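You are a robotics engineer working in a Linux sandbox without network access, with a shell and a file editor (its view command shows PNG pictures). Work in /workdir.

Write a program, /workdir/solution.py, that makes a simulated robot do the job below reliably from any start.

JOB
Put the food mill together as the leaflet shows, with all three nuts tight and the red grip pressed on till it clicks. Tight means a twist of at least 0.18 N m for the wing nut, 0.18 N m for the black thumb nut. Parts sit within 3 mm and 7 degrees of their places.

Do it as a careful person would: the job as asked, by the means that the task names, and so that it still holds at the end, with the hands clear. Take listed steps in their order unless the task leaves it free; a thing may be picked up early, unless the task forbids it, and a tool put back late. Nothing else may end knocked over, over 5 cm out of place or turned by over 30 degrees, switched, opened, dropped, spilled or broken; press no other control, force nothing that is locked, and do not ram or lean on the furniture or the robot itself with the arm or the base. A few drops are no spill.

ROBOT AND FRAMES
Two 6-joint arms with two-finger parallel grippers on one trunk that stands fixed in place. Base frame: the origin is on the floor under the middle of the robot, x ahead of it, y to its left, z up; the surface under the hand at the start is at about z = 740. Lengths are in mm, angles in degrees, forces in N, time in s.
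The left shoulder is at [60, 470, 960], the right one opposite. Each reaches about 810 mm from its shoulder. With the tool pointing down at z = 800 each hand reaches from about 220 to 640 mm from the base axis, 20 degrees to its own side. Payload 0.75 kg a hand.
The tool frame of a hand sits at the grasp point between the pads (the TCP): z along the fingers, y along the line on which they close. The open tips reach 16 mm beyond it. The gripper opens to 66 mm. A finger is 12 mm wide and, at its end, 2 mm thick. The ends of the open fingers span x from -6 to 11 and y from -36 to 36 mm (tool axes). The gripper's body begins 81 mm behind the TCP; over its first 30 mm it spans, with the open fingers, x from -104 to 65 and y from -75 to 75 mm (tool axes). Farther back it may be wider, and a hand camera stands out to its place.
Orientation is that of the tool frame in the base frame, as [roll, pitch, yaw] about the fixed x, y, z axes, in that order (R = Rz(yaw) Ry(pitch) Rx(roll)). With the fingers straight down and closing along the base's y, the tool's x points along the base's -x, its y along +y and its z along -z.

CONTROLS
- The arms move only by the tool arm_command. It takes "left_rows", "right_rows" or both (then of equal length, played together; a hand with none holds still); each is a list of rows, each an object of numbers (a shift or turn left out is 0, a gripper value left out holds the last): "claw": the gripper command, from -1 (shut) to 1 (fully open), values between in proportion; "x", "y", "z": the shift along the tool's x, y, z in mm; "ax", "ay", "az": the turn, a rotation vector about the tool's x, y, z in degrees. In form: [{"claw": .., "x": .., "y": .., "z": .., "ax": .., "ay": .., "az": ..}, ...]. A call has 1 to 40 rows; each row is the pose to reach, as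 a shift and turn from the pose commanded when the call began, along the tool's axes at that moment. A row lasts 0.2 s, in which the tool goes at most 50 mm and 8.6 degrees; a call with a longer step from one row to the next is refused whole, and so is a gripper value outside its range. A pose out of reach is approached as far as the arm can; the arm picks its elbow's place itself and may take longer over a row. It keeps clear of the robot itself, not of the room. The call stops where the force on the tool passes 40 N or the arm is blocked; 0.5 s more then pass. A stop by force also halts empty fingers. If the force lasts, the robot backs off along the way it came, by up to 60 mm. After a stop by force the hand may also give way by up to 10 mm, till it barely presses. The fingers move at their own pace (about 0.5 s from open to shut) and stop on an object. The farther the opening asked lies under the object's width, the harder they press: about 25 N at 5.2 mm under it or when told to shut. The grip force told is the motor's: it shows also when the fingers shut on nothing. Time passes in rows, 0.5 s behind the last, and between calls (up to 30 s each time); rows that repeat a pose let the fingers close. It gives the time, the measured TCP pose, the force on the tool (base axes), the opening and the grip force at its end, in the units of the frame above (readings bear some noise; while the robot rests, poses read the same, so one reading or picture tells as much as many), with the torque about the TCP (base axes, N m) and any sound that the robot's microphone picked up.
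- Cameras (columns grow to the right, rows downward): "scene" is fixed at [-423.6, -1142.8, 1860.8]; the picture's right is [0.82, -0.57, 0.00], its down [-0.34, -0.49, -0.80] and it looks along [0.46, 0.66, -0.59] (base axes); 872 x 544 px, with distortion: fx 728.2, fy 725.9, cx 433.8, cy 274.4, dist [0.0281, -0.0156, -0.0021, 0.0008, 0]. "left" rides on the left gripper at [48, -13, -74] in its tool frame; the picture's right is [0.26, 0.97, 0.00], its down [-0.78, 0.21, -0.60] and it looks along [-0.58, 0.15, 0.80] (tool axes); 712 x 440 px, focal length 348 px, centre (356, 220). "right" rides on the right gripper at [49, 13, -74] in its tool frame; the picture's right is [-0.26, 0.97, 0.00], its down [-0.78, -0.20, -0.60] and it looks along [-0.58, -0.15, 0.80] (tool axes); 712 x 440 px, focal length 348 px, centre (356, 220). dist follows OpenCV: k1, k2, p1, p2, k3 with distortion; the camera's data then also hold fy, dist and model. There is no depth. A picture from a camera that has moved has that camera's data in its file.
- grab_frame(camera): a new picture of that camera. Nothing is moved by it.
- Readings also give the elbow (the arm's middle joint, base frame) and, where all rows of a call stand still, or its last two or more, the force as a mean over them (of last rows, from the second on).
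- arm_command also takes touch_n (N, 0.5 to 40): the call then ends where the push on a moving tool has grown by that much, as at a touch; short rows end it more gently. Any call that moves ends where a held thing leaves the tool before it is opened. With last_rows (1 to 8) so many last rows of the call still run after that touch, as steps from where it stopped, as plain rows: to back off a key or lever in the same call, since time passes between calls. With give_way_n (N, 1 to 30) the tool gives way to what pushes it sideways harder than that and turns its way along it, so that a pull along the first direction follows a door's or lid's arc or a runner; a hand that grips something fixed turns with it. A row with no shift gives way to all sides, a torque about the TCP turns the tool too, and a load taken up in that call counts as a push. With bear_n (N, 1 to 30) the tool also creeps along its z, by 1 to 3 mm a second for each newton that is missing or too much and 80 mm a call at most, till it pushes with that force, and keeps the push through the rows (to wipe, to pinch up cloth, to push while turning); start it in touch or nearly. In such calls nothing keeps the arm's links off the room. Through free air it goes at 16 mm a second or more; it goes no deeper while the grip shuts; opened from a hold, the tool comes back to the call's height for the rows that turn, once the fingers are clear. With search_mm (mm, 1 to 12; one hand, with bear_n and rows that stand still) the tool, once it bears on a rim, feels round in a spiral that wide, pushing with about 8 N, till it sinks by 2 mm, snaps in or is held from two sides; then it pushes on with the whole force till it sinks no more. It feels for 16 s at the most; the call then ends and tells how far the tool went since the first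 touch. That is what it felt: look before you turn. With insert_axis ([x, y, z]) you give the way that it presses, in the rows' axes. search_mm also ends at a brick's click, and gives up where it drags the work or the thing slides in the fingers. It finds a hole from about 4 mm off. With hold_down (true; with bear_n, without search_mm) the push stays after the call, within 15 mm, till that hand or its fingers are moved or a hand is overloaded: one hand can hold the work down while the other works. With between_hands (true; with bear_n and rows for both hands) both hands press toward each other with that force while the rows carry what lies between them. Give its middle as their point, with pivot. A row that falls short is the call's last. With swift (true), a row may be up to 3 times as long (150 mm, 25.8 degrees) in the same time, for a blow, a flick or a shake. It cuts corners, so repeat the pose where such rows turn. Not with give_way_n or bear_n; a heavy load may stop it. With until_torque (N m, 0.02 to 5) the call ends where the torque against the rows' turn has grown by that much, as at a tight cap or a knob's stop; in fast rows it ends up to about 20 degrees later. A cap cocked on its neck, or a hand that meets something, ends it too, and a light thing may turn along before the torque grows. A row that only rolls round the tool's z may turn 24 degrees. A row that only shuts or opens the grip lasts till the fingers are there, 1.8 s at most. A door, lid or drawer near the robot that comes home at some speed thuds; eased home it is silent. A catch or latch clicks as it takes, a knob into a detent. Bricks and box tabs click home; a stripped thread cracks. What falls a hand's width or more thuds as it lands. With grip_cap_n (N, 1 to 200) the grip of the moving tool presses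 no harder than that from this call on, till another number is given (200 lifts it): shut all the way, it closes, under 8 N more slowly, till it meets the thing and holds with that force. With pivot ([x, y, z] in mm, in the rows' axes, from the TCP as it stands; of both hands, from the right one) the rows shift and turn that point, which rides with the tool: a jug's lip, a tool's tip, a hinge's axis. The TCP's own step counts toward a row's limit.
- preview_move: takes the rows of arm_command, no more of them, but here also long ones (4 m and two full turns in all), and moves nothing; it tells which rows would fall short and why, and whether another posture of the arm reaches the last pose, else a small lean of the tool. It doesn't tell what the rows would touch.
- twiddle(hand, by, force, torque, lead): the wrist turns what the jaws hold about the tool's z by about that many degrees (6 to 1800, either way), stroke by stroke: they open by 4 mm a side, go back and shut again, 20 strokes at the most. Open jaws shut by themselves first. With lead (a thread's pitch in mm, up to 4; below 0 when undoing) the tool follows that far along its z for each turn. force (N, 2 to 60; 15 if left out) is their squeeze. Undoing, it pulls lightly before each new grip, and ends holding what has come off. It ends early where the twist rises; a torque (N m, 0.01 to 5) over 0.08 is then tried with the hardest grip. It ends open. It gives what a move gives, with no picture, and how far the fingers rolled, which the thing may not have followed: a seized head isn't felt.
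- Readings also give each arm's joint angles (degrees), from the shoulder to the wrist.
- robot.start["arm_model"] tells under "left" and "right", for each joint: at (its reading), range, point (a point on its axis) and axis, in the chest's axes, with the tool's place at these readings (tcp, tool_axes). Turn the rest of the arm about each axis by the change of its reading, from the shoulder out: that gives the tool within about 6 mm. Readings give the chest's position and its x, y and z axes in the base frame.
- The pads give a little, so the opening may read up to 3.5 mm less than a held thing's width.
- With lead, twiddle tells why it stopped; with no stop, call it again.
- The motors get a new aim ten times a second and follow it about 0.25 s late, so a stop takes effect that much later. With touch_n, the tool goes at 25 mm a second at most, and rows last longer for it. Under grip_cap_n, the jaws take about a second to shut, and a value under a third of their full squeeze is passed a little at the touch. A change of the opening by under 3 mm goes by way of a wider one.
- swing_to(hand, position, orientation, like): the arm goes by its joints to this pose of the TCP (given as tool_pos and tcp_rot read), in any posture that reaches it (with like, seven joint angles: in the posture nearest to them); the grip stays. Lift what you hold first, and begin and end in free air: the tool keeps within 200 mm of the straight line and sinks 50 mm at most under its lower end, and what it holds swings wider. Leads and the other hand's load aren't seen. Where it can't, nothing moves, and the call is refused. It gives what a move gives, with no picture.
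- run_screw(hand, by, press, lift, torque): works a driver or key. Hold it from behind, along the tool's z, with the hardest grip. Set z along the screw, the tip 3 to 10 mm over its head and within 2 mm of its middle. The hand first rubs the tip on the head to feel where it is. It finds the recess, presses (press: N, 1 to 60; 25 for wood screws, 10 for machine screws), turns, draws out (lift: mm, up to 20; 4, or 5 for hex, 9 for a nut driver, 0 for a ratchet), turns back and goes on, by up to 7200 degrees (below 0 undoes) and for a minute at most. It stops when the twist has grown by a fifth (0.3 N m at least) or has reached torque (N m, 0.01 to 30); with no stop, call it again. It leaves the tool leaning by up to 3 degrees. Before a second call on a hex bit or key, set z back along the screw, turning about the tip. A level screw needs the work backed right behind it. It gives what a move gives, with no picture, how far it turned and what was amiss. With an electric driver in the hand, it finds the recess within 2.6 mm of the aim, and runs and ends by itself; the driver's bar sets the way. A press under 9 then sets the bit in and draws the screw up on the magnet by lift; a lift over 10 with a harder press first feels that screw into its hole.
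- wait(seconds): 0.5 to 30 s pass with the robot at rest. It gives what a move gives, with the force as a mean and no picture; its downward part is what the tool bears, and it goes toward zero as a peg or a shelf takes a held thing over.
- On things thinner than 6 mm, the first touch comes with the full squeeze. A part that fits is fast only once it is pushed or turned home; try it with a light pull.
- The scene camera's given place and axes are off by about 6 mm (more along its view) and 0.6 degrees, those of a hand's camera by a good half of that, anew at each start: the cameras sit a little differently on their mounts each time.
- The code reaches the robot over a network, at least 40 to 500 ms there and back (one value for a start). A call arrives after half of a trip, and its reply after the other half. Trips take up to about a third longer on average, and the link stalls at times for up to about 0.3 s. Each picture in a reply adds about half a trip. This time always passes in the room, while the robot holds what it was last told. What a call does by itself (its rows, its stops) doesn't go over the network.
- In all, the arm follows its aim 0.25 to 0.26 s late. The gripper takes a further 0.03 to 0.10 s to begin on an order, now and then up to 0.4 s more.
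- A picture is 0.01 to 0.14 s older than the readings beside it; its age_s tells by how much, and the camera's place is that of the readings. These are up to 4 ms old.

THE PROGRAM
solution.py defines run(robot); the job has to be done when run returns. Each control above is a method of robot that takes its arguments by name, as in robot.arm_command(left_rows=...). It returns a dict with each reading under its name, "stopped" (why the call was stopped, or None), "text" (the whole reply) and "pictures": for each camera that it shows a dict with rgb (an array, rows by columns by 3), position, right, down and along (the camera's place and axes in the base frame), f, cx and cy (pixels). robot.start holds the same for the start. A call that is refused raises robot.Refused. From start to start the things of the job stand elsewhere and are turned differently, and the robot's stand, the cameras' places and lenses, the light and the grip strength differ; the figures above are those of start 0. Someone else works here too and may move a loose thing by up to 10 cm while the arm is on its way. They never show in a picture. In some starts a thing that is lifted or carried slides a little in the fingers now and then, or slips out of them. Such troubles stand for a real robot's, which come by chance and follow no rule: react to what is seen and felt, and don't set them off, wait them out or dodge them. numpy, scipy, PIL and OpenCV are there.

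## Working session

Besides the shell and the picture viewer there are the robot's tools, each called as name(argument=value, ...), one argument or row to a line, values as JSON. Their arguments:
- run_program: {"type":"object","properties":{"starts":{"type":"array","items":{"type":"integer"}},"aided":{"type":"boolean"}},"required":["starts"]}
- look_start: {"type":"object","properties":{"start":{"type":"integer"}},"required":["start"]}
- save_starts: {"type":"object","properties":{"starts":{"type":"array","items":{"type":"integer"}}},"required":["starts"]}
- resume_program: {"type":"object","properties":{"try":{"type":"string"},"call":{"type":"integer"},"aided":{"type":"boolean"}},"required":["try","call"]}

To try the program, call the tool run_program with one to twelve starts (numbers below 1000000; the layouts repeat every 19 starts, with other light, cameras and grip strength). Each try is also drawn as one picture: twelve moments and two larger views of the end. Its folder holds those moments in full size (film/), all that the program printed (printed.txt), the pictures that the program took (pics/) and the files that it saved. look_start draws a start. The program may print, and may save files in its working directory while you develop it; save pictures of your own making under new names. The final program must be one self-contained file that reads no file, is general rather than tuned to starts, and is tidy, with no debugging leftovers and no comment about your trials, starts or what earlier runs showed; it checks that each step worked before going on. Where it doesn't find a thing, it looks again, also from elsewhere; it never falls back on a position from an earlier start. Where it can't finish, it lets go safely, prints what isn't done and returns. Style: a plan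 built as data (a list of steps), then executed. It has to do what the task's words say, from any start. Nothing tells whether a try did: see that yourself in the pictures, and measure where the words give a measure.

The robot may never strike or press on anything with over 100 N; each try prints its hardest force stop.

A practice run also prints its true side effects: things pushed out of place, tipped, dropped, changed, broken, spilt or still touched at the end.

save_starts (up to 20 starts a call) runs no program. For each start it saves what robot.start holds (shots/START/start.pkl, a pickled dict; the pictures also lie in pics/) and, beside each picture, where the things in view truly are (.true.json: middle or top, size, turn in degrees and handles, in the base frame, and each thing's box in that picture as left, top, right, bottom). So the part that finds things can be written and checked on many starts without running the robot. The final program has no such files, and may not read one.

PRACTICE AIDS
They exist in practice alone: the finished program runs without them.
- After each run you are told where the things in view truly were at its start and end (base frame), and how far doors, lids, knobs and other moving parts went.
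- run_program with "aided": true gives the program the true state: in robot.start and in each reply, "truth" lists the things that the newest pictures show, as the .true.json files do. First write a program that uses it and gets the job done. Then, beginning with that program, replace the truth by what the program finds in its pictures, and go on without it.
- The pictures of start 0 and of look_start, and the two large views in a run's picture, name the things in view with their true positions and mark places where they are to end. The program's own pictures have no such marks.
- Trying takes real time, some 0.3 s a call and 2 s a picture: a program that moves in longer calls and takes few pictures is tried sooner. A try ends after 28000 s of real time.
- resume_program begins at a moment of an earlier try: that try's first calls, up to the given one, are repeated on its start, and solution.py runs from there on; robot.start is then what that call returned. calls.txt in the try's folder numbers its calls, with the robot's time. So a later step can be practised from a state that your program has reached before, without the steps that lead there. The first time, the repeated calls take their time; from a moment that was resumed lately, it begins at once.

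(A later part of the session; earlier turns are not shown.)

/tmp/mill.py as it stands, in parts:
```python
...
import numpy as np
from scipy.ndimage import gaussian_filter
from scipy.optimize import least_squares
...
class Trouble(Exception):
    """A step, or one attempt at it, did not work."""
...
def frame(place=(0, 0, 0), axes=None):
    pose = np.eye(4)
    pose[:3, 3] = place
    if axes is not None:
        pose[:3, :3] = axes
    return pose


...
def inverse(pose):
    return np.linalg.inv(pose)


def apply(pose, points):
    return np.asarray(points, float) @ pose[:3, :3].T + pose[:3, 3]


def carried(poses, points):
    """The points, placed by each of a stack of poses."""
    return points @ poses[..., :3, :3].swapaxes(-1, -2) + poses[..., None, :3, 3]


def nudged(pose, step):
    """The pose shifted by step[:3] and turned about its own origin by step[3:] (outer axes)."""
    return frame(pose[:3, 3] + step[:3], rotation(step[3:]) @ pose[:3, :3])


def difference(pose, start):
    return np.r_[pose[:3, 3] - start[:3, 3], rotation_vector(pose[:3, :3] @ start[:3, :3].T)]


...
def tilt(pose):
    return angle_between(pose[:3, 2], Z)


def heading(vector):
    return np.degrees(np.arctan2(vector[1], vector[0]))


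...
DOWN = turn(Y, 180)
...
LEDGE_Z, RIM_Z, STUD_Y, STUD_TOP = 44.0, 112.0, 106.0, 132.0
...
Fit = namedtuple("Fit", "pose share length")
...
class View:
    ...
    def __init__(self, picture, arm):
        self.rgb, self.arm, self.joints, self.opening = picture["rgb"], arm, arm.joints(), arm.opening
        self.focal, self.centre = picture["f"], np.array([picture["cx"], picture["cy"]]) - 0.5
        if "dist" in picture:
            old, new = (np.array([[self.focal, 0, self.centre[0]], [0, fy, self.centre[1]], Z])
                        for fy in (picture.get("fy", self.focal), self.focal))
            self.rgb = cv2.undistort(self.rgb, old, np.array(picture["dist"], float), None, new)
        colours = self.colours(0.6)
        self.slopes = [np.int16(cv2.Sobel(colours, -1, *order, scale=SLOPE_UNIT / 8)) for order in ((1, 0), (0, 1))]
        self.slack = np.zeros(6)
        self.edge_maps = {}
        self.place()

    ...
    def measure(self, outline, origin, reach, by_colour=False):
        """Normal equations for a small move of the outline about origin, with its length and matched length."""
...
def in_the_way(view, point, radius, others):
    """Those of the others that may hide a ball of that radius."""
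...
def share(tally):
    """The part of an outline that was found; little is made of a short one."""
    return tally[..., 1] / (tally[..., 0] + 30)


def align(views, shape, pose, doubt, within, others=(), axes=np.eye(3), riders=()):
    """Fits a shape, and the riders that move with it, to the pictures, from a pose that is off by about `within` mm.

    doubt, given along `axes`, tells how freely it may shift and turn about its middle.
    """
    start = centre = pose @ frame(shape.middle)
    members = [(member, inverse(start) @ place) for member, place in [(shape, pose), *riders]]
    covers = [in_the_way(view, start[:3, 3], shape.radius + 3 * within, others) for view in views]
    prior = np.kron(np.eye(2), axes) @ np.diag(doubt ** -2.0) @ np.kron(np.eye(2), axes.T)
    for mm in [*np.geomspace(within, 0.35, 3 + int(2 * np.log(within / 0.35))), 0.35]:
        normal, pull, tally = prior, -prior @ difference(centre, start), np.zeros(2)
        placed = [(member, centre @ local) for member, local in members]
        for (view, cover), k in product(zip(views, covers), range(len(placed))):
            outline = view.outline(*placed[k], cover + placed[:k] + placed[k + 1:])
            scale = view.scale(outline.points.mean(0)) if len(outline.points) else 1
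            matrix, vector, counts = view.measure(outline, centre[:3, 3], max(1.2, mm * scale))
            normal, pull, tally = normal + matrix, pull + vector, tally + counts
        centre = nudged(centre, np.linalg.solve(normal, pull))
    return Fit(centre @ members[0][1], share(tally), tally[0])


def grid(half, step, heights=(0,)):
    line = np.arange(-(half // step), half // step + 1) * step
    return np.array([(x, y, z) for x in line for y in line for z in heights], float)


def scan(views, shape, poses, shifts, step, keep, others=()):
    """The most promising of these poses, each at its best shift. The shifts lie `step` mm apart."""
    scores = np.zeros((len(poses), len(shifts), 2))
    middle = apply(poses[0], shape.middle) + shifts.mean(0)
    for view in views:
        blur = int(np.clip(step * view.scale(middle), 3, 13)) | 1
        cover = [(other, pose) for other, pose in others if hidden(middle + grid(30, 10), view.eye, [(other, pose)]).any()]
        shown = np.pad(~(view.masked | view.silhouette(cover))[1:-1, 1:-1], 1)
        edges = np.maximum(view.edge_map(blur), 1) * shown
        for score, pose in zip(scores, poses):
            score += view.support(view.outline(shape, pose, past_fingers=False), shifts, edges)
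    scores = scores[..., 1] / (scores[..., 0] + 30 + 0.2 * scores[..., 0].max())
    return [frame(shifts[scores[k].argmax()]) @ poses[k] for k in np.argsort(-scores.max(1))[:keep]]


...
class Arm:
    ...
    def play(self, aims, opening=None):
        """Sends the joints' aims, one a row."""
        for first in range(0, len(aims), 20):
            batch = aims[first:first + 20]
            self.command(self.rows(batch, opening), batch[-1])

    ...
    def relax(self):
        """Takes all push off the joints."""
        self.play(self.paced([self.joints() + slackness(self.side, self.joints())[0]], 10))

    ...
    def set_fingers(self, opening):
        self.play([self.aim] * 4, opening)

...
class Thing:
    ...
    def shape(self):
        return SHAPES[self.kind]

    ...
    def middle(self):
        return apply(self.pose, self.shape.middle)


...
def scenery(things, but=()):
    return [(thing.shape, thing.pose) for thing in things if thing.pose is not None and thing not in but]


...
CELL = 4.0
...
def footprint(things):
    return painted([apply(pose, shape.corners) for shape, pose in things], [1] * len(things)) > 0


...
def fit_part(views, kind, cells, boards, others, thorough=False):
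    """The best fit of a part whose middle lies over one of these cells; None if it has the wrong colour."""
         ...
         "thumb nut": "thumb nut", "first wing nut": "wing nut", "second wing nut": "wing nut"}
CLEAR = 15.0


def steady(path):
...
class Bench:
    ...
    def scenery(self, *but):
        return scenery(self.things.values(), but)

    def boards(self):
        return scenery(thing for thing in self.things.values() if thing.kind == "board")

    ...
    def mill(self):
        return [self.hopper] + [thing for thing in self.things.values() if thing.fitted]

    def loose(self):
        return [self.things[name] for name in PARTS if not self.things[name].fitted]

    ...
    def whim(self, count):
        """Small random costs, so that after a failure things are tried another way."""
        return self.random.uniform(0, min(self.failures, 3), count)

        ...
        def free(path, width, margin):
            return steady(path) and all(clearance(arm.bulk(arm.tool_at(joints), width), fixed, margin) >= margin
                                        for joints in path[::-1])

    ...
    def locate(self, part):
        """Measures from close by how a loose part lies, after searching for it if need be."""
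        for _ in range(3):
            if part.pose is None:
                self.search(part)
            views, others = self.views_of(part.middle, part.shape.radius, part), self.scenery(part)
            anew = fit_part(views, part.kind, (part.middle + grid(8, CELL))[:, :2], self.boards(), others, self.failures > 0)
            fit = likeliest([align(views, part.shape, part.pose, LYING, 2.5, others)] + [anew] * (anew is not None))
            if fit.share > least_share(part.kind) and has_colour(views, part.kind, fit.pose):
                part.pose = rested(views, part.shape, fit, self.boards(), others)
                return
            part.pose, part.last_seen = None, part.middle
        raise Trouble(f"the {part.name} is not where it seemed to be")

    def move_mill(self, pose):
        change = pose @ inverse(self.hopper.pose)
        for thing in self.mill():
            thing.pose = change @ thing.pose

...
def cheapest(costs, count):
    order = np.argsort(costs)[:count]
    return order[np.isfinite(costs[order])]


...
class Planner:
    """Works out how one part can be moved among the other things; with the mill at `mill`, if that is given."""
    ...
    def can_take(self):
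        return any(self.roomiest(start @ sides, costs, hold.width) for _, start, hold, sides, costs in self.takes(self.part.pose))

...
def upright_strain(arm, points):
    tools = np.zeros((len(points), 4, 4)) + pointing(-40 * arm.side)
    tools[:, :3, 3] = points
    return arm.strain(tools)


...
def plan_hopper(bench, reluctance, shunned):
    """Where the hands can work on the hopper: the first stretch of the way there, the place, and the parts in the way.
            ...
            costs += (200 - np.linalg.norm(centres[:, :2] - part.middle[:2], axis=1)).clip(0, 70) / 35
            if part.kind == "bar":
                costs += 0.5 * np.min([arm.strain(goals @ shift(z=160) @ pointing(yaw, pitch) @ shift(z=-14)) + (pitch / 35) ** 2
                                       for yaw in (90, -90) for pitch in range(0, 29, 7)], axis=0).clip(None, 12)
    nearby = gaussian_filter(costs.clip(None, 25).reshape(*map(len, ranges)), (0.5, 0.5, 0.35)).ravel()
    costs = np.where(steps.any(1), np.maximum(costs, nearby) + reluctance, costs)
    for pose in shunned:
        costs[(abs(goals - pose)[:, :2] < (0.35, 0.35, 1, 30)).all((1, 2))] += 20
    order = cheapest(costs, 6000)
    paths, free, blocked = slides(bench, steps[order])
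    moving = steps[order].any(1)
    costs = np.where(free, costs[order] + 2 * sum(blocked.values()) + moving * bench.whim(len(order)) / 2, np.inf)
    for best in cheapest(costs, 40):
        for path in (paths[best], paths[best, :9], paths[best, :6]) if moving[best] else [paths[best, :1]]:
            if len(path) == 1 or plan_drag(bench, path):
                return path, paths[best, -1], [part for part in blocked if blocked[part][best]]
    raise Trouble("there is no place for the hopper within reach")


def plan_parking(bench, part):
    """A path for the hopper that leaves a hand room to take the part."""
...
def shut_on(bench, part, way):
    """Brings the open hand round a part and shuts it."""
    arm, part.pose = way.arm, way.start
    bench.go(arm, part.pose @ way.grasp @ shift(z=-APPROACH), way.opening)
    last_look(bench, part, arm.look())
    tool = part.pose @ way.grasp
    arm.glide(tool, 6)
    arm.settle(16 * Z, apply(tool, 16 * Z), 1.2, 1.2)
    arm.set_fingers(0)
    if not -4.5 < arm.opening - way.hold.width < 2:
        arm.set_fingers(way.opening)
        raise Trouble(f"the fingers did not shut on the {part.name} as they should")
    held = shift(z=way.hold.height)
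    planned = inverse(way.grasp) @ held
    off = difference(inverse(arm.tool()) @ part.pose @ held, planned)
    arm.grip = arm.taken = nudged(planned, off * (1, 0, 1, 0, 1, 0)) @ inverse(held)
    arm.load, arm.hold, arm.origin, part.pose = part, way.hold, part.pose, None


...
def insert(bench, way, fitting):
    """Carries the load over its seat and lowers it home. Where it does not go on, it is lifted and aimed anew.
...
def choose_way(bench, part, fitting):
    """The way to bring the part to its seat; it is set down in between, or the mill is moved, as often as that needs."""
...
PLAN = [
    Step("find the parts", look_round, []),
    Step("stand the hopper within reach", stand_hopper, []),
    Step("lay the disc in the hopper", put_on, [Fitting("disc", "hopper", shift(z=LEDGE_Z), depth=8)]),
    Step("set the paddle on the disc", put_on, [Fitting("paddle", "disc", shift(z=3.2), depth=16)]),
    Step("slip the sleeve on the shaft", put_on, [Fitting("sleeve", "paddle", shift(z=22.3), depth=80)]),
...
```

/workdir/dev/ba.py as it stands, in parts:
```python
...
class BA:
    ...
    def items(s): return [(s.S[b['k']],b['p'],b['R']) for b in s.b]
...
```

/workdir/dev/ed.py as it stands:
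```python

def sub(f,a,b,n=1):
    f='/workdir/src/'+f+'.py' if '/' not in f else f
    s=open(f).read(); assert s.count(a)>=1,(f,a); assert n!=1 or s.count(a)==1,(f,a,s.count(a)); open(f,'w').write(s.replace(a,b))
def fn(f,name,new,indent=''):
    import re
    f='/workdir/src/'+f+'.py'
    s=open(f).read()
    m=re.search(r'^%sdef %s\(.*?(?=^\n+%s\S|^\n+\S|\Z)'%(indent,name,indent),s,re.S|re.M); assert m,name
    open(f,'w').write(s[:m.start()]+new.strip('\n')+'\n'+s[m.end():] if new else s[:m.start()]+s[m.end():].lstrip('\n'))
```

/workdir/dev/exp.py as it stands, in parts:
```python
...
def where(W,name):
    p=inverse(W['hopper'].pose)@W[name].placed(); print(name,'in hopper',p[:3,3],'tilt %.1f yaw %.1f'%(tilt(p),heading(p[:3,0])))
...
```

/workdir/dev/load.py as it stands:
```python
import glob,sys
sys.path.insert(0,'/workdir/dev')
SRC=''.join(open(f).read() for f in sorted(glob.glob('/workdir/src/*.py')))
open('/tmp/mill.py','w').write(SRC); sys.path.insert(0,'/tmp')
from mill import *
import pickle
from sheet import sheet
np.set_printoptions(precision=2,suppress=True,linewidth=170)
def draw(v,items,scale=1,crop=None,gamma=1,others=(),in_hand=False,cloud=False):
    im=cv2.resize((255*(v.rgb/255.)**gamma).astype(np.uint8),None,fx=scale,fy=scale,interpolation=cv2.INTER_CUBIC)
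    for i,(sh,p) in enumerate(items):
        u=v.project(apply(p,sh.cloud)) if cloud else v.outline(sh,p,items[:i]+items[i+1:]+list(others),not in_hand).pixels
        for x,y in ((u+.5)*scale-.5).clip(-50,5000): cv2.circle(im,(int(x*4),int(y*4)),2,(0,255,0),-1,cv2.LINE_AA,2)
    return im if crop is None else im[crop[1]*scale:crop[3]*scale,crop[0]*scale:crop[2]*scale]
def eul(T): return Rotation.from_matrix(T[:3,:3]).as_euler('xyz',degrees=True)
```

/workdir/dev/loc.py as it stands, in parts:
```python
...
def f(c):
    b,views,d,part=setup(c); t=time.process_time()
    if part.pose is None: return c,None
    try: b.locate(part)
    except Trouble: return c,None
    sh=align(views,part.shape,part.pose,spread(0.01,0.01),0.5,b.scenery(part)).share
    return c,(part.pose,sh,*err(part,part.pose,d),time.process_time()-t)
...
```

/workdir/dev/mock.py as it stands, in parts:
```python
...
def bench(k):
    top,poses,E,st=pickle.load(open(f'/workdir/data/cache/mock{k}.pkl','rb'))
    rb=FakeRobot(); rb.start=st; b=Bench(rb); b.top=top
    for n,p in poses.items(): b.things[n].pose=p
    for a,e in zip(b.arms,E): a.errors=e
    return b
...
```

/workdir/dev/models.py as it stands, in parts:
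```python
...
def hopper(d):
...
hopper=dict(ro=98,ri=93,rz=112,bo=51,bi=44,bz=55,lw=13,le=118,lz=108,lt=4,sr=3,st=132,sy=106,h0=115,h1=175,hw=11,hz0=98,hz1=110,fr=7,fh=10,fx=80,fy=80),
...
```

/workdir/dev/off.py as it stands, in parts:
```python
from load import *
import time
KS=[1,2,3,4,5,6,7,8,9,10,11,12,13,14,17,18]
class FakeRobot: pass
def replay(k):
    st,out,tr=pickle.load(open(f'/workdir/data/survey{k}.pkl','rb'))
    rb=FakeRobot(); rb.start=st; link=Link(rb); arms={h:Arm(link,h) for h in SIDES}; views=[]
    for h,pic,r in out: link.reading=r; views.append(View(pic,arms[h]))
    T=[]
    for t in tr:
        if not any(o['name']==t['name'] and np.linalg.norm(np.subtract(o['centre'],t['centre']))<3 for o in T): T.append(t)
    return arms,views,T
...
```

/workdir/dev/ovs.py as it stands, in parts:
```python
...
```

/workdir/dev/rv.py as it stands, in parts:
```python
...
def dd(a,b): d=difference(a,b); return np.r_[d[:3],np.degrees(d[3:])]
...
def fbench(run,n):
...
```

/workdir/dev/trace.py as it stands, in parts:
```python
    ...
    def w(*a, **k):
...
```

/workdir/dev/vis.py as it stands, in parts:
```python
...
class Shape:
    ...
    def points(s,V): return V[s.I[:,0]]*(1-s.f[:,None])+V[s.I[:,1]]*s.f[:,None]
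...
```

View /tmp/a.png

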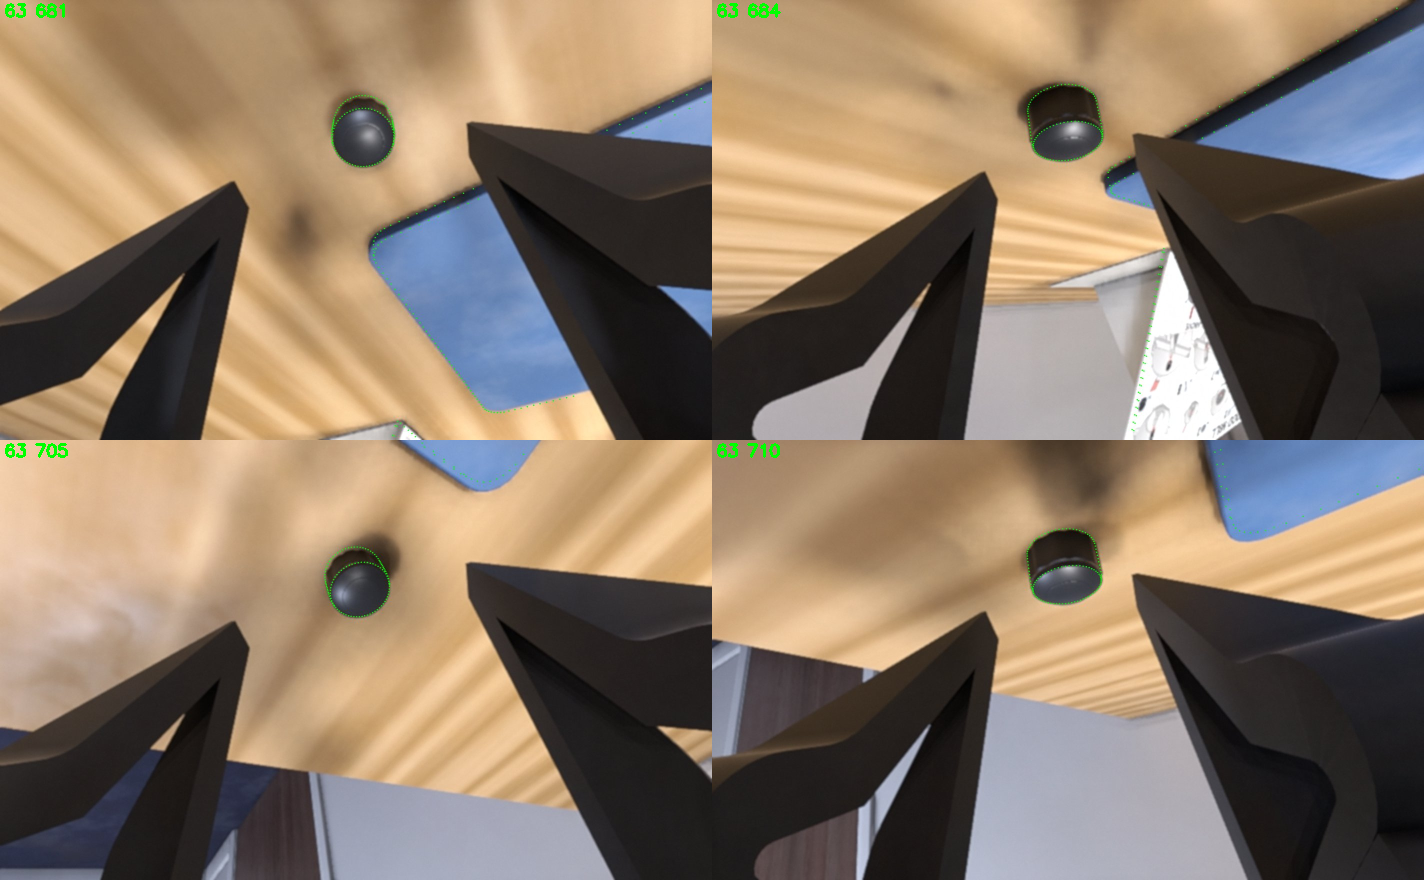

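```bash
cd /workdir && cat runs/037_start156/printed.txt | cut -c1-150; grep -n "DROP\|TROUBLE\|found\|slide\|locate\|====" runs/037_start156/trace.txt | tail -32 | cut -c1-330
```

```text
DROP crank
stand the hopper within reach: dropped on purpose
DROP paddle
set the paddle on the disc: dropped on purpose
DROP sleeve
slip the sleeve on the shaft: dropped on purpose
DROP first wing nut
screw on the first wing nut: dropped on purpose
screw on the first wing nut: the fingers did not shut on the first wing nut as they should
set the crank on the square: there is no place for the hopper within reach
set the crank on the square: there is no place for the hopper within reach
set the crank on the square: there is no place for the hopper within reach
set the crank on the square: there is no place for the hopper within reach
set the crank on the square: there is no place for the hopper within reach
set the crank on the square: there is no place for the hopper within reach
set the crank on the square: there is no place for the hopper within reach
set the crank on the square: there is no place for the hopper within reach
NOT DONE: set the crank on the square
90:[ 263  495s] ==== 5 lay the bar over shaft and studs (cpu 104)
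91:[ 269  510s] locate bar [ 519.5 -230.2  750.2] t0 [ 0.5 -4.6 -0.6  1.6 -0.3  0.6] 0.84 0.84 0.84 0.84 0.24 0.83 len2492 | true-off [0.5 0.8 1.1] tilt 0 z [749.0, 757.0]
112:[ 310  567s] ==== 6 choose a stud for each wing nut (cpu 111)
113:[ 310  567s] ==== 7 screw on the first wing nut (cpu 113)
114:[ 316  584s] locate first wing nut [ 396.3 -319.5  739.6] t1 [ 0.3 -3.8 -1.7  2.3  0.2 -1.2] 0.48 0.48 0.30 0.21 0.48 0.21 0.47 len823 | true-off [ 2.3  2.4 -0.1] tilt 0 z [740.0, 757.0]
119:[ 326  603s] DROP first wing nut at [ 470.2 -194.2  880.4] from [ 395.6 -318.   741.2]
120:[ 327  605s] TROUBLE Slipped('dropped on purpose')  <_myplay:2441 <follow:814 <travel:1304 <go:1317 <look_from:1971 <insert:1984
124:[ 341  633s] found [('crank', None), ('grip', ([519.0, -324.0], 3)), ('thumb nut', ([579.0, -267.0], 36)), ('first wing nut', None), ('second wing nut', ([602.0, -128.0], 2))]
126:[ 366  673s] found [('crank', ([465.0, -17.0], 9)), ('grip', ([519.0, -326.0], 1)), ('thumb nut', ([580.0, -269.0], 32)), ('first wing nut', ([602.0, -130.0], 1)), ('second wing nut', ([425.0, -344.0], 87))]
127:[ 371  688s] locate first wing nut [ 601.1 -131.4  750.6] t0 False 0.41 0.41 0.25 0.19 0.41 0.51 0.52 len831 | true-off [0.1 0.7 2. ] tilt 0 z [749.0, 766.0]
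130:[ 379  723s] TROUBLE Trouble('the fingers did not shut on the first wing nut as they should')  <shut_on:1837 <w:2374 <take:1846 <take:2425 <put_on:2157 <screw_on:2261
133:[ 395  756s] locate first wing nut [ 610.4 -135.1  750.4] t1 [  8.1  -3.5   1.1  -0.   -0.2 114.7] 0.67 0.67 0.22 0.31 0.67 0.10 0.66 len754 | true-off [-0.7  0.9  1.8] tilt 0 z [749.0, 766.0]
174:[ 466  945s] ==== 8 screw on the second wing nut (cpu 165)
175:[ 472  960s] locate second wing nut [ 423.7 -342.5  750.8] t90 [-1.4  1.1  3.7  5.4  0.7  5.2] 0.58 0.58 0.25 0.15 0.16 0.54 0.31 len876 | true-off [-1.5 -2.1  3.8] tilt 90 z [735.0, 758.0]
230:[ 565 1162s] ==== 9 set the crank on the square (cpu 176)
231:[ 570 1172s] locate crank [462.2 -18.9 742.6] t10 [-3.  -1.8  0.3 -1.5 -0.3  1.5] 0.49 0.49 0.66 0.41 0.49 0.41 0.66 len1454 | true-off [-2.5  2.  -0.5] tilt 10 z [740.0, 779.0]
232:[ 570 1172s] TROUBLE Trouble('there is no place for the hopper within reach')  <plan_hopper:1758 <stand_hopper:2089 <choose_way:2125 <put_on:2151 <carry_out:2299
235:[ 583 1207s] locate crank [462.  -19.  742.6] t10 [-0.3 -0.1 -0.   0.1  0.   0.1] 0.40 0.40 0.65 0.42 0.40 0.66 0.63 len1300 | true-off [-2.8  1.9 -0.5] tilt 10 z [740.0, 779.0]
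236:[ 583 1207s] TROUBLE Trouble('there is no place for the hopper within reach')  <plan_hopper:1758 <stand_hopper:2089 <choose_way:2125 <put_on:2151 <carry_out:2299
239:[ 597 1241s] locate crank [462.2 -18.8 742.5] t10 [ 0.3  0.2 -0.1 -0.2 -0.1 -0.2] 0.55 0.55 0.69 0.32 0.55 0.69 0.70 len1254 | true-off [-2.6  2.1 -0.5] tilt 10 z [740.0, 779.0]
240:[ 597 1241s] TROUBLE Trouble('there is no place for the hopper within reach')  <plan_hopper:1758 <stand_hopper:2089 <choose_way:2125 <put_on:2151 <carry_out:2299
244:[ 610 1273s] locate crank [462.1 -19.  742.7] t10 [-0.1 -0.2  0.2  0.1  0.6  0.1] 0.60 0.60 0.67 0.34 0.60 0.68 0.67 len1359 | true-off [-2.6  1.9 -0.6] tilt 10 z [740.0, 779.0]
245:[ 610 1273s] TROUBLE Trouble('there is no place for the hopper within reach')  <plan_hopper:1758 <stand_hopper:2089 <choose_way:2125 <put_on:2151 <carry_out:2299
248:[ 623 1307s] locate crank [462.  -18.9 742.6] t10 [-0.1  0.1 -0.   0.2 -0.3  0.1] 0.69 0.66 len1205 | true-off [-2.7  1.9 -0.6] tilt 10 z [740.0, 779.0]
249:[ 623 1307s] TROUBLE Trouble('there is no place for the hopper within reach')  <plan_hopper:1758 <stand_hopper:2089 <choose_way:2125 <put_on:2151 <carry_out:2299
252:[ 636 1339s] locate crank [462.3 -18.8 742.7] t10 [ 0.2  0.1  0.1 -0.2  0.1 -0.1] 0.56 0.56 0.72 0.31 0.56 0.72 0.72 len1254 | true-off [-2.5  2.1 -0.4] tilt 10 z [740.0, 779.0]
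253:[ 636 1339s] TROUBLE Trouble('there is no place for the hopper within reach')  <plan_hopper:1758 <stand_hopper:2089 <choose_way:2125 <put_on:2151 <carry_out:2299
256:[ 649 1372s] locate crank [462.3 -18.7 742.5] t10 [ 0.   0.1 -0.2 -0.1 -0.   0. ] 0.69 0.69 0.64 0.40 0.64 0.72 0.72 len1092 | true-off [-2.5  2.2 -0.6] tilt 10 z [740.0, 779.0]
257:[ 649 1372s] TROUBLE Trouble('there is no place for the hopper within reach')  <plan_hopper:1758 <stand_hopper:2089 <choose_way:2125 <put_on:2151 <carry_out:2299
260:[ 662 1405s] locate crank [461.9 -18.8 742.6] t10 [-0.4 -0.1  0.1  0.1 -0.   0.2] 0.47 0.47 0.69 0.46 0.47 0.69 0.68 len1150 | true-off [-2.8  2.1 -0.5] tilt 10 z [740.0, 779.0]
261:[ 662 1405s] TROUBLE Trouble('there is no place for the hopper within reach')  <plan_hopper:1758 <stand_hopper:2089 <choose_way:2125 <put_on:2151 <carry_out:2299
262:[ 662 1405s] ==== 12 take the hands away (cpu 215)
```

```bash
cd /workdir && cat runs/037_start162/printed.txt | cut -c1-150; grep -n "DROP\|TROUBLE\|found\|slide\|locate\|====" runs/037_start162/trace.txt | tail -32 | cut -c1-330; cat dev/drops.py
```

```text
DROP disc
lay the disc in the hopper: dropped on purpose
lay the disc in the hopper: there is no place for the hopper within reach
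lay the disc in the hopper: no hand can take the disc as it lies
lay the disc in the hopper: there is no place for the hopper within reach
lay the disc in the hopper: no hand can take the disc as it lies
lay the disc in the hopper: no hand can take the disc as it lies
lay the disc in the hopper: no hand can take the disc as it lies
lay the disc in the hopper: there is no place for the hopper within reach
NOT DONE: lay the disc in the hopper
1:[   0    0s] ==== 0 find the parts (cpu 1)
7:[  58   95s] found [('disc', ([387.0, 328.0], 1)), ('paddle', ([507.0, 237.0], 0)), ('bar', ([455.0, -348.0], 0)), ('crank', ([352.0, -211.0], 16)), ('grip', ([536.0, -164.0], 2)), ('sleeve', ([342.0, -6.0], 1)), ('thumb nut', ([494.0, -447.0], 4)), ('first wing nut', ([478.0, -151.0], 1)), ('second wing nut', ([412.0, -412.0]
8:[  58   95s] ==== 1 stand the hopper within reach (cpu 24)
9:[  70  145s] locate sleeve [342.1  -6.9 741.1] t0 [-0.2 -1.4  1.2 -0.2 -0.7 -6. ] 0.61 0.61 0.25 0.61 0.61 0.61 len805 | true-off [ 1.1 -9.   1.1] tilt 0 z [740.0, 782.0]
15:[  89  171s] slide [474.8   5.1] -2 [404.8  35.1] -2
21:[ 111  212s] ==== 2 lay the disc in the hopper (cpu 43)
22:[ 115  223s] locate disc [388.2 328.5 749.3] t0 [ 0.8  0.8 -0.5  0.1  0.6 -0.1] 0.67 0.67 0.63 0.25 0.67 0.64 0.62 len1868 | true-off [ 7.2 -7.5  0.9] tilt 0 z [749.0, 768.0]
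26:[ 123  238s] DROP disc at [426.6  96.1 912.9] from [388.1 327.9 749.2]
27:[ 124  240s] TROUBLE Slipped('dropped on purpose')  <_myplay:2441 <follow:814 <travel:1304 <go:1317 <look_from:1971 <insert:1984
30:[ 135  259s] found [('disc', None), ('paddle', ([507.0, 237.0], 0)), ('bar', ([455.0, -348.0], 0)), ('crank', ([352.0, -211.0], 16)), ('grip', ([536.0, -164.0], 2)), ('sleeve', ([425.0, -224.0], 0)), ('thumb nut', ([494.0, -447.0], 4)), ('first wing nut', ([478.0, -151.0], 1)), ('second wing nut', ([412.0, -412.0], 1))]
32:[ 160  299s] found [('disc', ([437.0, 307.0], 158)), ('paddle', ([507.0, 238.0], 0)), ('bar', ([455.0, -345.0], 4)), ('crank', ([352.0, -211.0], 16)), ('grip', ([536.0, -164.0], 2)), ('sleeve', ([424.0, -224.0], 0)), ('thumb nut', ([494.0, -447.0], 4)), ('first wing nut', ([478.0, -151.0], 1)), ('second wing nut', ([412.0, -4
33:[ 165  310s] locate disc [436.7 306.6 769. ] t158 False 0.11 0.11 0.21 0.11 0.11 0.53 0.38 len1471 | true-off [ 3.3 -6.6  7.5] tilt 160 z [733.0, 787.0]
34:[ 165  310s] TROUBLE Trouble('there is no place for the hopper within reach')  <plan_hopper:1758 <stand_hopper:2089 <choose_way:2125 <put_on:2151 <carry_out:2299
36:[ 177  334s] locate disc [438.3 306.3 768.6] t161 [ 1.6 -0.4 -0.4  1.8  2.8 -1.8] 0.14 0.14 0.16 0.10 0.14 0.63 0.55 len1460 | true-off [ 4.8 -6.9  6.8] tilt 160 z [733.0, 787.0]
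37:[ 181  342s] locate disc [438.7 306.8 768.8] t161 [ 0.4  0.6  0.2  0.4  0.  -6.2] 0.12 0.12 0.16 0.12 0.12 0.53 0.51 len1437 | true-off [ 5.1 -6.4  6.8] tilt 160 z [733.0, 787.0]
38:[ 181  342s] TROUBLE Trouble('no hand can take the disc as it lies')  <plan_parking:1770 <stand_hopper:2098 <choose_way:2125 <put_on:2151 <carry_out:2299
40:[ 193  366s] locate disc [438.3 306.2 768.9] t161 [-0.3 -0.7  0.1  0.1 -0.3  5.5] 0.11 0.11 0.24 0.10 0.11 0.60 0.48 len1560 | true-off [ 4.8 -7.   7.1] tilt 160 z [733.0, 787.0]
41:[ 193  366s] TROUBLE Trouble('there is no place for the hopper within reach')  <plan_hopper:1758 <stand_hopper:2089 <choose_way:2125 <put_on:2151 <carry_out:2299
43:[ 205  388s] locate disc [438.1 306.  768.7] t161 [-0.2 -0.2 -0.2  0.   0.1 -0.2] 0.12 0.12 0.14 0.11 0.12 0.61 0.53 len1451 | true-off [ 4.6 -7.2  6.9] tilt 160 z [733.0, 787.0]
44:[ 209  396s] locate disc [438.7 306.  768.3] t161 [ 0.6 -0.  -0.4  0.   0.1 -0.1] 0.16 0.16 0.16 0.11 0.16 0.67 0.56 len1461 | true-off [ 5.2 -7.2  6.4] tilt 160 z [733.0, 787.0]
45:[ 209  396s] TROUBLE Trouble('no hand can take the disc as it lies')  <plan_parking:1770 <stand_hopper:2098 <choose_way:2125 <put_on:2151 <carry_out:2299
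47:[ 222  422s] locate disc [438.  305.9 768.7] t161 [-0.7 -0.   0.3  0.1 -0.2 -0.3] 0.14 0.14 0.15 0.14 0.14 0.61 0.53 len1406 | true-off [ 4.5 -7.3  6.8] tilt 160 z [733.0, 787.0]
48:[ 226  430s] locate disc [438.3 305.9 768.8] t161 [ 0.3 -0.   0.2 -0.1  0.2  1.3] 0.13 0.13 0.22 0.10 0.13 0.53 0.47 len1459 | true-off [ 4.8 -7.3  6.9] tilt 160 z [733.0, 787.0]
49:[ 226  430s] TROUBLE Trouble('no hand can take the disc as it lies')  <plan_parking:1770 <stand_hopper:2098 <choose_way:2125 <put_on:2151 <carry_out:2299
51:[ 240  459s] locate disc [437.6 306.1 768.7] t161 [-0.7  0.2 -0.1 -0.2 -0.1 -0.5] 0.17 0.17 0.46 0.13 0.17 0.55 0.46 len1720 | true-off [ 4.1 -7.1  6.8] tilt 160 z [733.0, 787.0]
52:[ 244  468s] locate disc [438.3 306.  768.6] t161 [ 0.7 -0.1 -0.1  0.2  0.1  0.1] 0.14 0.14 0.13 0.10 0.14 0.57 0.52 len1456 | true-off [ 4.7 -7.2  6.7] tilt 160 z [733.0, 787.0]
53:[ 244  468s] TROUBLE Trouble('no hand can take the disc as it lies')  <plan_parking:1770 <stand_hopper:2098 <choose_way:2125 <put_on:2151 <carry_out:2299
55:[ 256  493s] locate disc [438.3 306.2 768.8] t161 [ 0.1  0.2  0.2  0.  -0.2 -2.2] 0.13 0.13 0.17 0.12 0.13 0.61 0.53 len1464 | true-off [ 4.8 -7.   6.9] tilt 160 z [733.0, 787.0]
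56:[ 256  493s] TROUBLE Trouble('there is no place for the hopper within reach')  <plan_hopper:1758 <stand_hopper:2089 <choose_way:2125 <put_on:2151 <carry_out:2299
57:[ 256  493s] ==== 12 take the hands away (cpu 94)
# drops.py STEP N [REST] : planner test for a part that has fallen near its place in a random attitude
import sys; sys.path.insert(0,'/workdir/dev')
from rv import *
import mill, time, traceback
from off import par
from pl import desc
K,N=int(sys.argv[1]),int(sys.argv[2]); ONLY=int(sys.argv[3]) if len(sys.argv)>3 else None
RUNS=sorted(os.path.basename(os.path.dirname(f)) for f in glob.glob(f'/workdir/runs/03[45]_*/state{K}.pkl'))
def sbench(run,k):
    st=pickle.load(open(f'/workdir/runs/{run}/state{k}.pkl','rb'))
    n=min(int(f[:4]) for f in os.listdir(rdir(run)+'/ov') if int(f[:4])>st['n'])
    b,me,v=fbench(run,n)
    for name,(p,f) in st['things'].items(): b.things[name].pose,b.things[name].fitted=p,f
    me.load=None
    return b
def f(i):
    rnd=np.random.default_rng(i); run=RUNS[i%len(RUNS)]; b=sbench(run,K); F=PLAN[K].fittings[0]; p=b.things[F.part]
    if p.pose is None: return
    rests=KINDS[p.kind].rests; rests=rests[1:] or rests
    for _ in range(300):
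        slant,spin=rests[rnd.integers(len(rests))] if ONLY is None else KINDS[p.kind].rests[ONLY]
        place=p.middle+np.r_[rnd.uniform(-70,70,2),0]
        pose=laid(p.shape,turn(Z,rnd.uniform(0,360))@turn(X,slant)@turn(Z,spin),place,b.boards())
        pts=apply(pose,p.shape.cloud); g=ground(pts,b.boards())
        if np.ptp(g)<1 and at_cells(b.top,pts).all() and clearance([(p.shape,pose)],b.uprights(p),3)>=3: break
    else: return
    p.pose=pose; out=[]; T0=time.time()
    def relay(b,p,w):
        if w is None: raise Trouble('STUCK')
        out.append(f'R({p.name[:5]} {w.arm.name[0]} h{w.hold.height:.0f} {tilt(w.start@w.grasp@DOWN):.0f}>{tilt(w.target@w.grasp@DOWN):.0f} t{tilt(w.target):.0f})')
        if p.kind!='crank' and tilt(w.target)>40 and min(abs(tilt(w.target)-s) for s,_ in KINDS[p.kind].rests)>.5:
            ax=np.cross(Z,w.target[:3,2]); p.pose=laid(p.shape,turn(unit(ax),-20)@w.target,apply(w.target,p.shape.middle),b.boards()); return
        flat=frame(w.target[:3,3])@turn(Z,heading(w.target[:3,0]))
        p.pose=w.target if tilt(w.target)>40 else laid(p.shape,flat,apply(w.target,p.shape.middle),b.boards())
    def slide(b,path): out.append('S'); b.move_mill(path[-1])
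    mill.relay,mill.slide_hopper=relay,slide; b.locate=lambda p:None
    res='FAIL'
    for b.failures in range(1,4):
        try:
            w=mill.choose_way(b,p,F); out.append(f'=> {w.arm.name[0]} c{w.cost:.1f} h{w.hold.height:.0f} {tilt(w.start@w.grasp@DOWN):.0f}>{tilt(w.target@w.grasp@DOWN):.0f}'); res='ok'; break
        except Trouble as e: out.append('X:'+str(e)[:14])
    print(f'{i:3d} {res} {run[-3:]} ({slant},{spin}) @{place[:2].round()} {time.time()-T0:.0f}s',' '.join(out)[:170],flush=True)
if __name__=='__main__': par(f,range(N))
```

```bash
cd /workdir/dev && export OMP_NUM_THREADS=1 OPENBLAS_NUM_THREADS=1 && python - <<'EOF'
import sys; sys.path.insert(0,'/workdir/dev')
from ed import *
sub('i_job','''1.2, 1.2)
    arm.set_fingers(0)''','''1.2, 1.2)
    arm.relax()
    arm.set_fingers(0)''')
EOF
cat > /tmp/t.py <<'EOF'
import sys; sys.path.insert(0,'/workdir/dev')
from rv import *
import mill
b,me,v=fbench('037_start156',583); b.failures=1
p=b.things['crank']; H=b.hopper.pose
print(H[:3,3],heading(H[:3,0]),'crank local',apply(inverse(H),p.middle),[(q.name,q.middle.round()) for q in b.loose()])
print('can',Planner(b,p).can_take())
sl=mill.slides
def slides(b,steps):
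    r=sl(b,steps); print('free',r[1].sum(),'of',len(steps),{k.name:int((v&r[1]).sum()) for k,v in r[2].items()}); return r
mill.slides=slides
pd=mill.plan_drag
def plan_drag(b,path):
    r=pd(b,path); print('drag',dd(path[-1],H)[[0,1,5]].round(),r and r[0].name,end='; '); return r
mill.plan_drag=plan_drag
try: print(plan_hopper(b,0,[H])[1:])
except Trouble as e: print(e)
try: print(plan_parking(b,p)[-1])
except Trouble as e: print(e)
EOF
python /tmp/t.py | cut -c1-1200; python ovs.py 037_start156:568,570 0.5
```

```text
[401.17  55.54 739.93] 179.6784409628514 crank local [-74.98 101.86  20.48] [('crank', array([476., -47., 760.])), ('grip', array([ 519., -326.,  760.])), ('thumb nut', array([ 580., -274.,  754.]))]
can False
free 0 of 6000 {'crank': 0, 'grip': 0, 'thumb nut': 0}
there is no place for the hopper within reach
free 52 of 495 {'crank': 23, 'grip': 0, 'thumb nut': 0}
drag [ 0. 90.  0.] left; [[ -1.    -0.01   0.   401.17]
 [  0.01  -1.     0.   145.54]
 [  0.     0.     1.   740.  ]
 [  0.     0.     0.     1.  ]]
```

View /tmp/a.png

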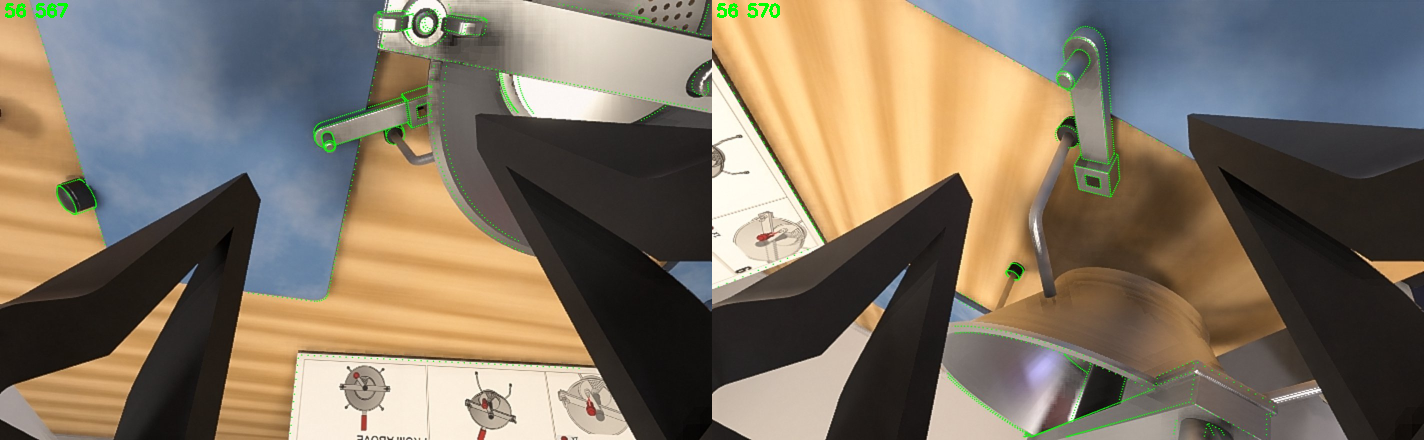

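```bash
cd /workdir/dev && export OMP_NUM_THREADS=1 OPENBLAS_NUM_THREADS=1 && grep -n "def table_top" -A22 ../src/e_survey.py; cat > /tmp/t.py <<'EOF'
import sys; sys.path.insert(0,'/workdir/dev')
from rv import *
import mill
b,me,v=fbench('037_start156',583); b.failures=1
p=b.things['crank']; H=b.hopper.pose
im=np.dstack([b.top*120,footprint(b.boards())*120+b.top*60,footprint(scenery(b.loose()+[b.hopper]))*250]).astype(np.uint8)
cv2.imwrite('/tmp/a.png',cv2.resize(im[::-1,::-1],None,fx=3,fy=3,interpolation=0)); print(im.shape,CELL)
ranges = range(-220, 141, 10), range(-160, 161, 10), range(-90, 91, 10)
steps = np.array(list(product(*ranges)), float)
import time; t=time.time(); P,free,bl=slides(b,steps); print(free.sum(),time.time()-t, steps[free].min(0),steps[free].max(0))
g=P[free,-1]
c,*studs = carried(g, np.array([(0, 0, 170), (0, STUD_Y, 165), (0, -STUD_Y, 165)])).swapaxes(0, 1)
s=sum(np.minimum(*(upright_strain(arm, points) for arm in b.arms)) for points in (c,*studs)); print(np.isfinite(s).sum(), np.c_[steps[free],s][np.argsort(s)[:8]])
EOF
python /tmp/t.py
```

```text
205:def table_top(bare, leaflet):
206-    """The CELLS of the table, but for those under and behind the leaflet."""
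207-    rows, columns = (np.flatnonzero(bare.sum(axis) * CELL > 150) for axis in (1, 0))
208-    top = np.zeros(bare.shape, bool)
209-    top[rows[0] + 1:rows[-1], columns[0] + 2:columns[-1] - 1] = True
210-    local = apply(inverse(leaflet), over_cells(TABLE_Z))
211-    return top & ((local[..., 0] < -4) | (abs(local[..., 1]) > 235))
212-
213-
(180, 330, 3) 4.0
1197 1.4190881252288818 [  0. -20. -90.] [140. 130.  90.]
170 [[ 20. 110.   0.   0.]
 [ 10. 110.   0.   0.]
 [ 10. 100.   0.   0.]
 [ 10.   0.   0.   0.]
 [  0. 110.   0.   0.]
 [  0. 100.   0.   0.]
 [  0.  90.   0.   0.]
 [ 30. 100. -10.   0.]]
```

View /tmp/a.png

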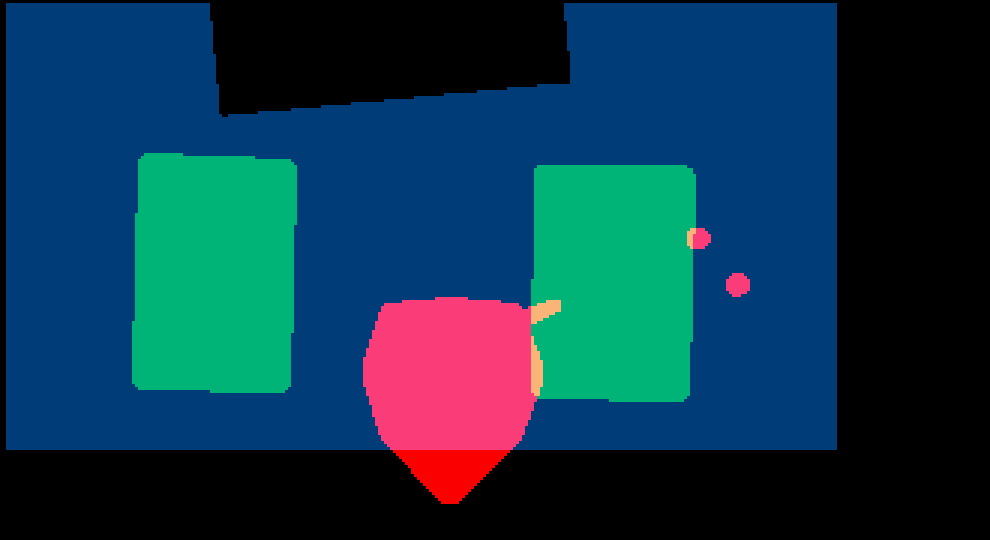

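```bash
cd /workdir/dev && export OMP_NUM_THREADS=1 OPENBLAS_NUM_THREADS=1 && python - <<'EOF'
import sys; sys.path.insert(0,'/workdir/dev')
from ed import *
sub('h_plan','''    order = cheapest(costs, 6000)
    paths, free, blocked = slides(bench, steps[order])
    moving = steps[order].any(1)
    costs = np.where(free, costs[order] + 2 * sum(blocked.values()) + moving * bench.whim(len(order)) / 2, np.inf)
''','''    steps, costs = steps[np.isfinite(costs)], costs[np.isfinite(costs)]
    (paths, free, blocked), moving = slides(bench, steps), steps.any(1)
    costs = np.where(free, costs + 2 * sum(blocked.values()) + moving * bench.whim(len(steps)) / 2, np.inf)
''')
EOF
cat > /tmp/t.py <<'EOF'
import sys; sys.path.insert(0,'/workdir/dev')
from rv import *
import mill,time
b,me,v=fbench('037_start156',583); b.failures=1
p=b.things['crank']; H=b.hopper.pose; F=PLAN[9].fittings[0]; out=[]
def relay(b,p,w):
    if w is None: raise Trouble('STUCK')
    out.append(f'R({p.name[:5]} {w.arm.name[0]} h{w.hold.height:.0f} {tilt(w.start@w.grasp@DOWN):.0f}>{tilt(w.target@w.grasp@DOWN):.0f} t{tilt(w.target):.0f})'); p.pose=w.target
def slide(b,path): out.append(f'S{path[-1][:2,3].round()}'); b.move_mill(path[-1])
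mill.relay,mill.slide_hopper=relay,slide; b.locate=lambda p:None
t=time.time()
try: w=mill.choose_way(b,p,F); print(w.cost)
except Trouble as e: print(e)
print(out,time.time()-t)
EOF
python /tmp/t.py
```

```text
5.962511728963734
['S[401. 146.]'] 2.492790937423706
```

```bash
cd /workdir/dev && export OMP_NUM_THREADS=1 OPENBLAS_NUM_THREADS=1 && rm -rf /tmp/src_pre_play && cp -r ../src /tmp/src_pre_play && cat load.py && python - <<'EOF'
import sys; sys.path.insert(0,'/workdir/dev')
from ed import *
fn('c_vision','align','''
def align(views, shape, pose, doubt, within, others=(), axes=np.eye(3), riders=()):
    """Fits a shape, and the riders that move with it, to the pictures, from a pose that is off by about `within` mm.

    doubt, given along `axes`, tells how freely it may shift and turn about its middle.
    Each view may show it shifted by that view's play.
    """
    start = centre = pose @ frame(shape.middle)
    members = [(member, inverse(start) @ place) for member, place in [(shape, pose), *riders]]
    covers = [in_the_way(view, start[:3, 3], shape.radius + 3 * within, others) for view in views]
    prior = block_diag(np.kron(np.eye(2), axes) @ np.diag(doubt ** -2.0) @ np.kron(np.eye(2), axes.T), np.eye(3 * len(views)))
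    plays = np.zeros((len(views), 3))
    for mm in [*np.geomspace(within, 0.35, 3 + int(2 * np.log(within / 0.35))), 0.35]:
        normal, pull, tally = prior, -prior @ np.r_[difference(centre, start), plays.ravel()], np.zeros(2)
        for number, (view, cover) in enumerate(zip(views, covers)):
            seen = frame(view.play * plays[number]) @ centre
            placed = [(member, seen @ local) for member, local in members]
            moves = np.eye(6, len(prior)) + np.r_[view.play, 0, 0, 0][:, None] * np.eye(6, len(prior), 6 + 3 * number)
            for k, member in enumerate(placed):
                outline = view.outline(*member, cover + placed[:k] + placed[k + 1:])
                scale = view.scale(outline.points.mean(0)) if len(outline.points) else 1
                matrix, vector, counts = view.measure(outline, seen[:3, 3], max(1.2, mm * scale))
                normal, pull, tally = normal + moves.T @ matrix @ moves, pull + vector @ moves, tally + counts
        step = np.linalg.solve(normal, pull)
        centre, plays = nudged(centre, step[:6]), plays + step[6:].reshape(-1, 3)
    return Fit(centre @ members[0][1], share(tally), tally[0])
''')
sub('a_geometry','from scipy.ndimage','from scipy.linalg import block_diag\nfrom scipy.ndimage')
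sub('c_vision','self.slack = np.zeros(6)\n','self.slack, self.play = np.zeros(6), np.zeros(3)\n')
sub('g_bench','''            anew = fit_part(views''','''            for view in views:
                view.play = PLAY
            anew = fit_part(views''')
sub('g_bench','CLEAR = 15.0\n','CLEAR = 15.0\nPLAY = np.array([2.0, 2.0, 0.7])\n')
EOF
sed -i 's/    sh=align(views,part.shape/    for v in views: v.play=np.array([2,2,.7])\n    sh=align(views,part.shape/; s/spread(0.01,0.01),0.5,b/spread(0.01,0.01),1.5,b/' loc.py; time python loc.py '03[4-7]_*' play1 | awk '!/->/ || /None/ || /z[+-]([3-9]|[1-9][0-9])\./ || /t[+-]([7-9]|[1-9][0-9]+)/' | tail -70
```

```text
import glob,sys
sys.path.insert(0,'/workdir/dev')
SRC=''.join(open(f).read() for f in sorted(glob.glob('/workdir/src/*.py')))
open('/tmp/mill.py','w').write(SRC); sys.path.insert(0,'/tmp')
from mill import *
import pickle
from sheet import sheet
np.set_printoptions(precision=2,suppress=True,linewidth=170)
def draw(v,items,scale=1,crop=None,gamma=1,others=(),in_hand=False,cloud=False):
    im=cv2.resize((255*(v.rgb/255.)**gamma).astype(np.uint8),None,fx=scale,fy=scale,interpolation=cv2.INTER_CUBIC)
    for i,(sh,p) in enumerate(items):
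        u=v.project(apply(p,sh.cloud)) if cloud else v.outline(sh,p,items[:i]+items[i+1:]+list(others),not in_hand).pixels
        for x,y in ((u+.5)*scale-.5).clip(-50,5000): cv2.circle(im,(int(x*4),int(y*4)),2,(0,255,0),-1,cv2.LINE_AA,2)
    return im if crop is None else im[crop[1]*scale:crop[3]*scale,crop[0]*scale:crop[2]*scale]
def eul(T): return Rotation.from_matrix(T[:3,:3]).as_euler('xyz',degrees=True)
4_start110 394 second wing nut 0.45 z+0.0 t+1 -> None
5_start115 310 second wing nut 0.32 z-0.2 t-10 -> 0.65 z-0.0 t-1
5_start115 326 second wing nut 0.35 z-0.1 t-10 -> 0.66 z+0.2 t-2
6_start137 459 thumb nut 0.45 z-0.1 t-9 -> 0.57 z-0.5 t-7
6_start143 302 first wing nut 0.34 z+3.3 t+1 -> 0.68 z+0.9 t+1
6_start150 184 bar 0.69 z-3.8 t+4 -> 0.93 z-0.6 t+6
6_start150 455 crank 0.36 z-5.7 t+173 -> 0.76 z+0.4 t+1
7_start152 187 bar 0.56 z+5.4 t+1 -> 0.81 z-0.1 t-0
7_start153 339 second wing nut 0.57 z+3.2 t+0 -> 0.62 z+3.0 t+0
7_start154 78 disc 0.65 z+3.6 t+1 -> 0.86 z+2.7 t+0
7_start154 341 first wing nut 0.47 z+0.2 t+8 -> 0.64 z+0.6 t-1
7_start154 363 first wing nut 0.36 z+0.9 t+11 -> 0.65 z+1.2 t+2
7_start154 554 second wing nut 0.52 z+2.7 t+6 -> 0.60 z+0.4 t+8
7_start156 472 second wing nut 0.59 z+3.8 t+0 -> 0.69 z+1.0 t+0
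522 mean share 0.740 rms z 0.92 cpu 0.9
real	4m47.177s
user	8m23.357s
sys	0m9.500s
```

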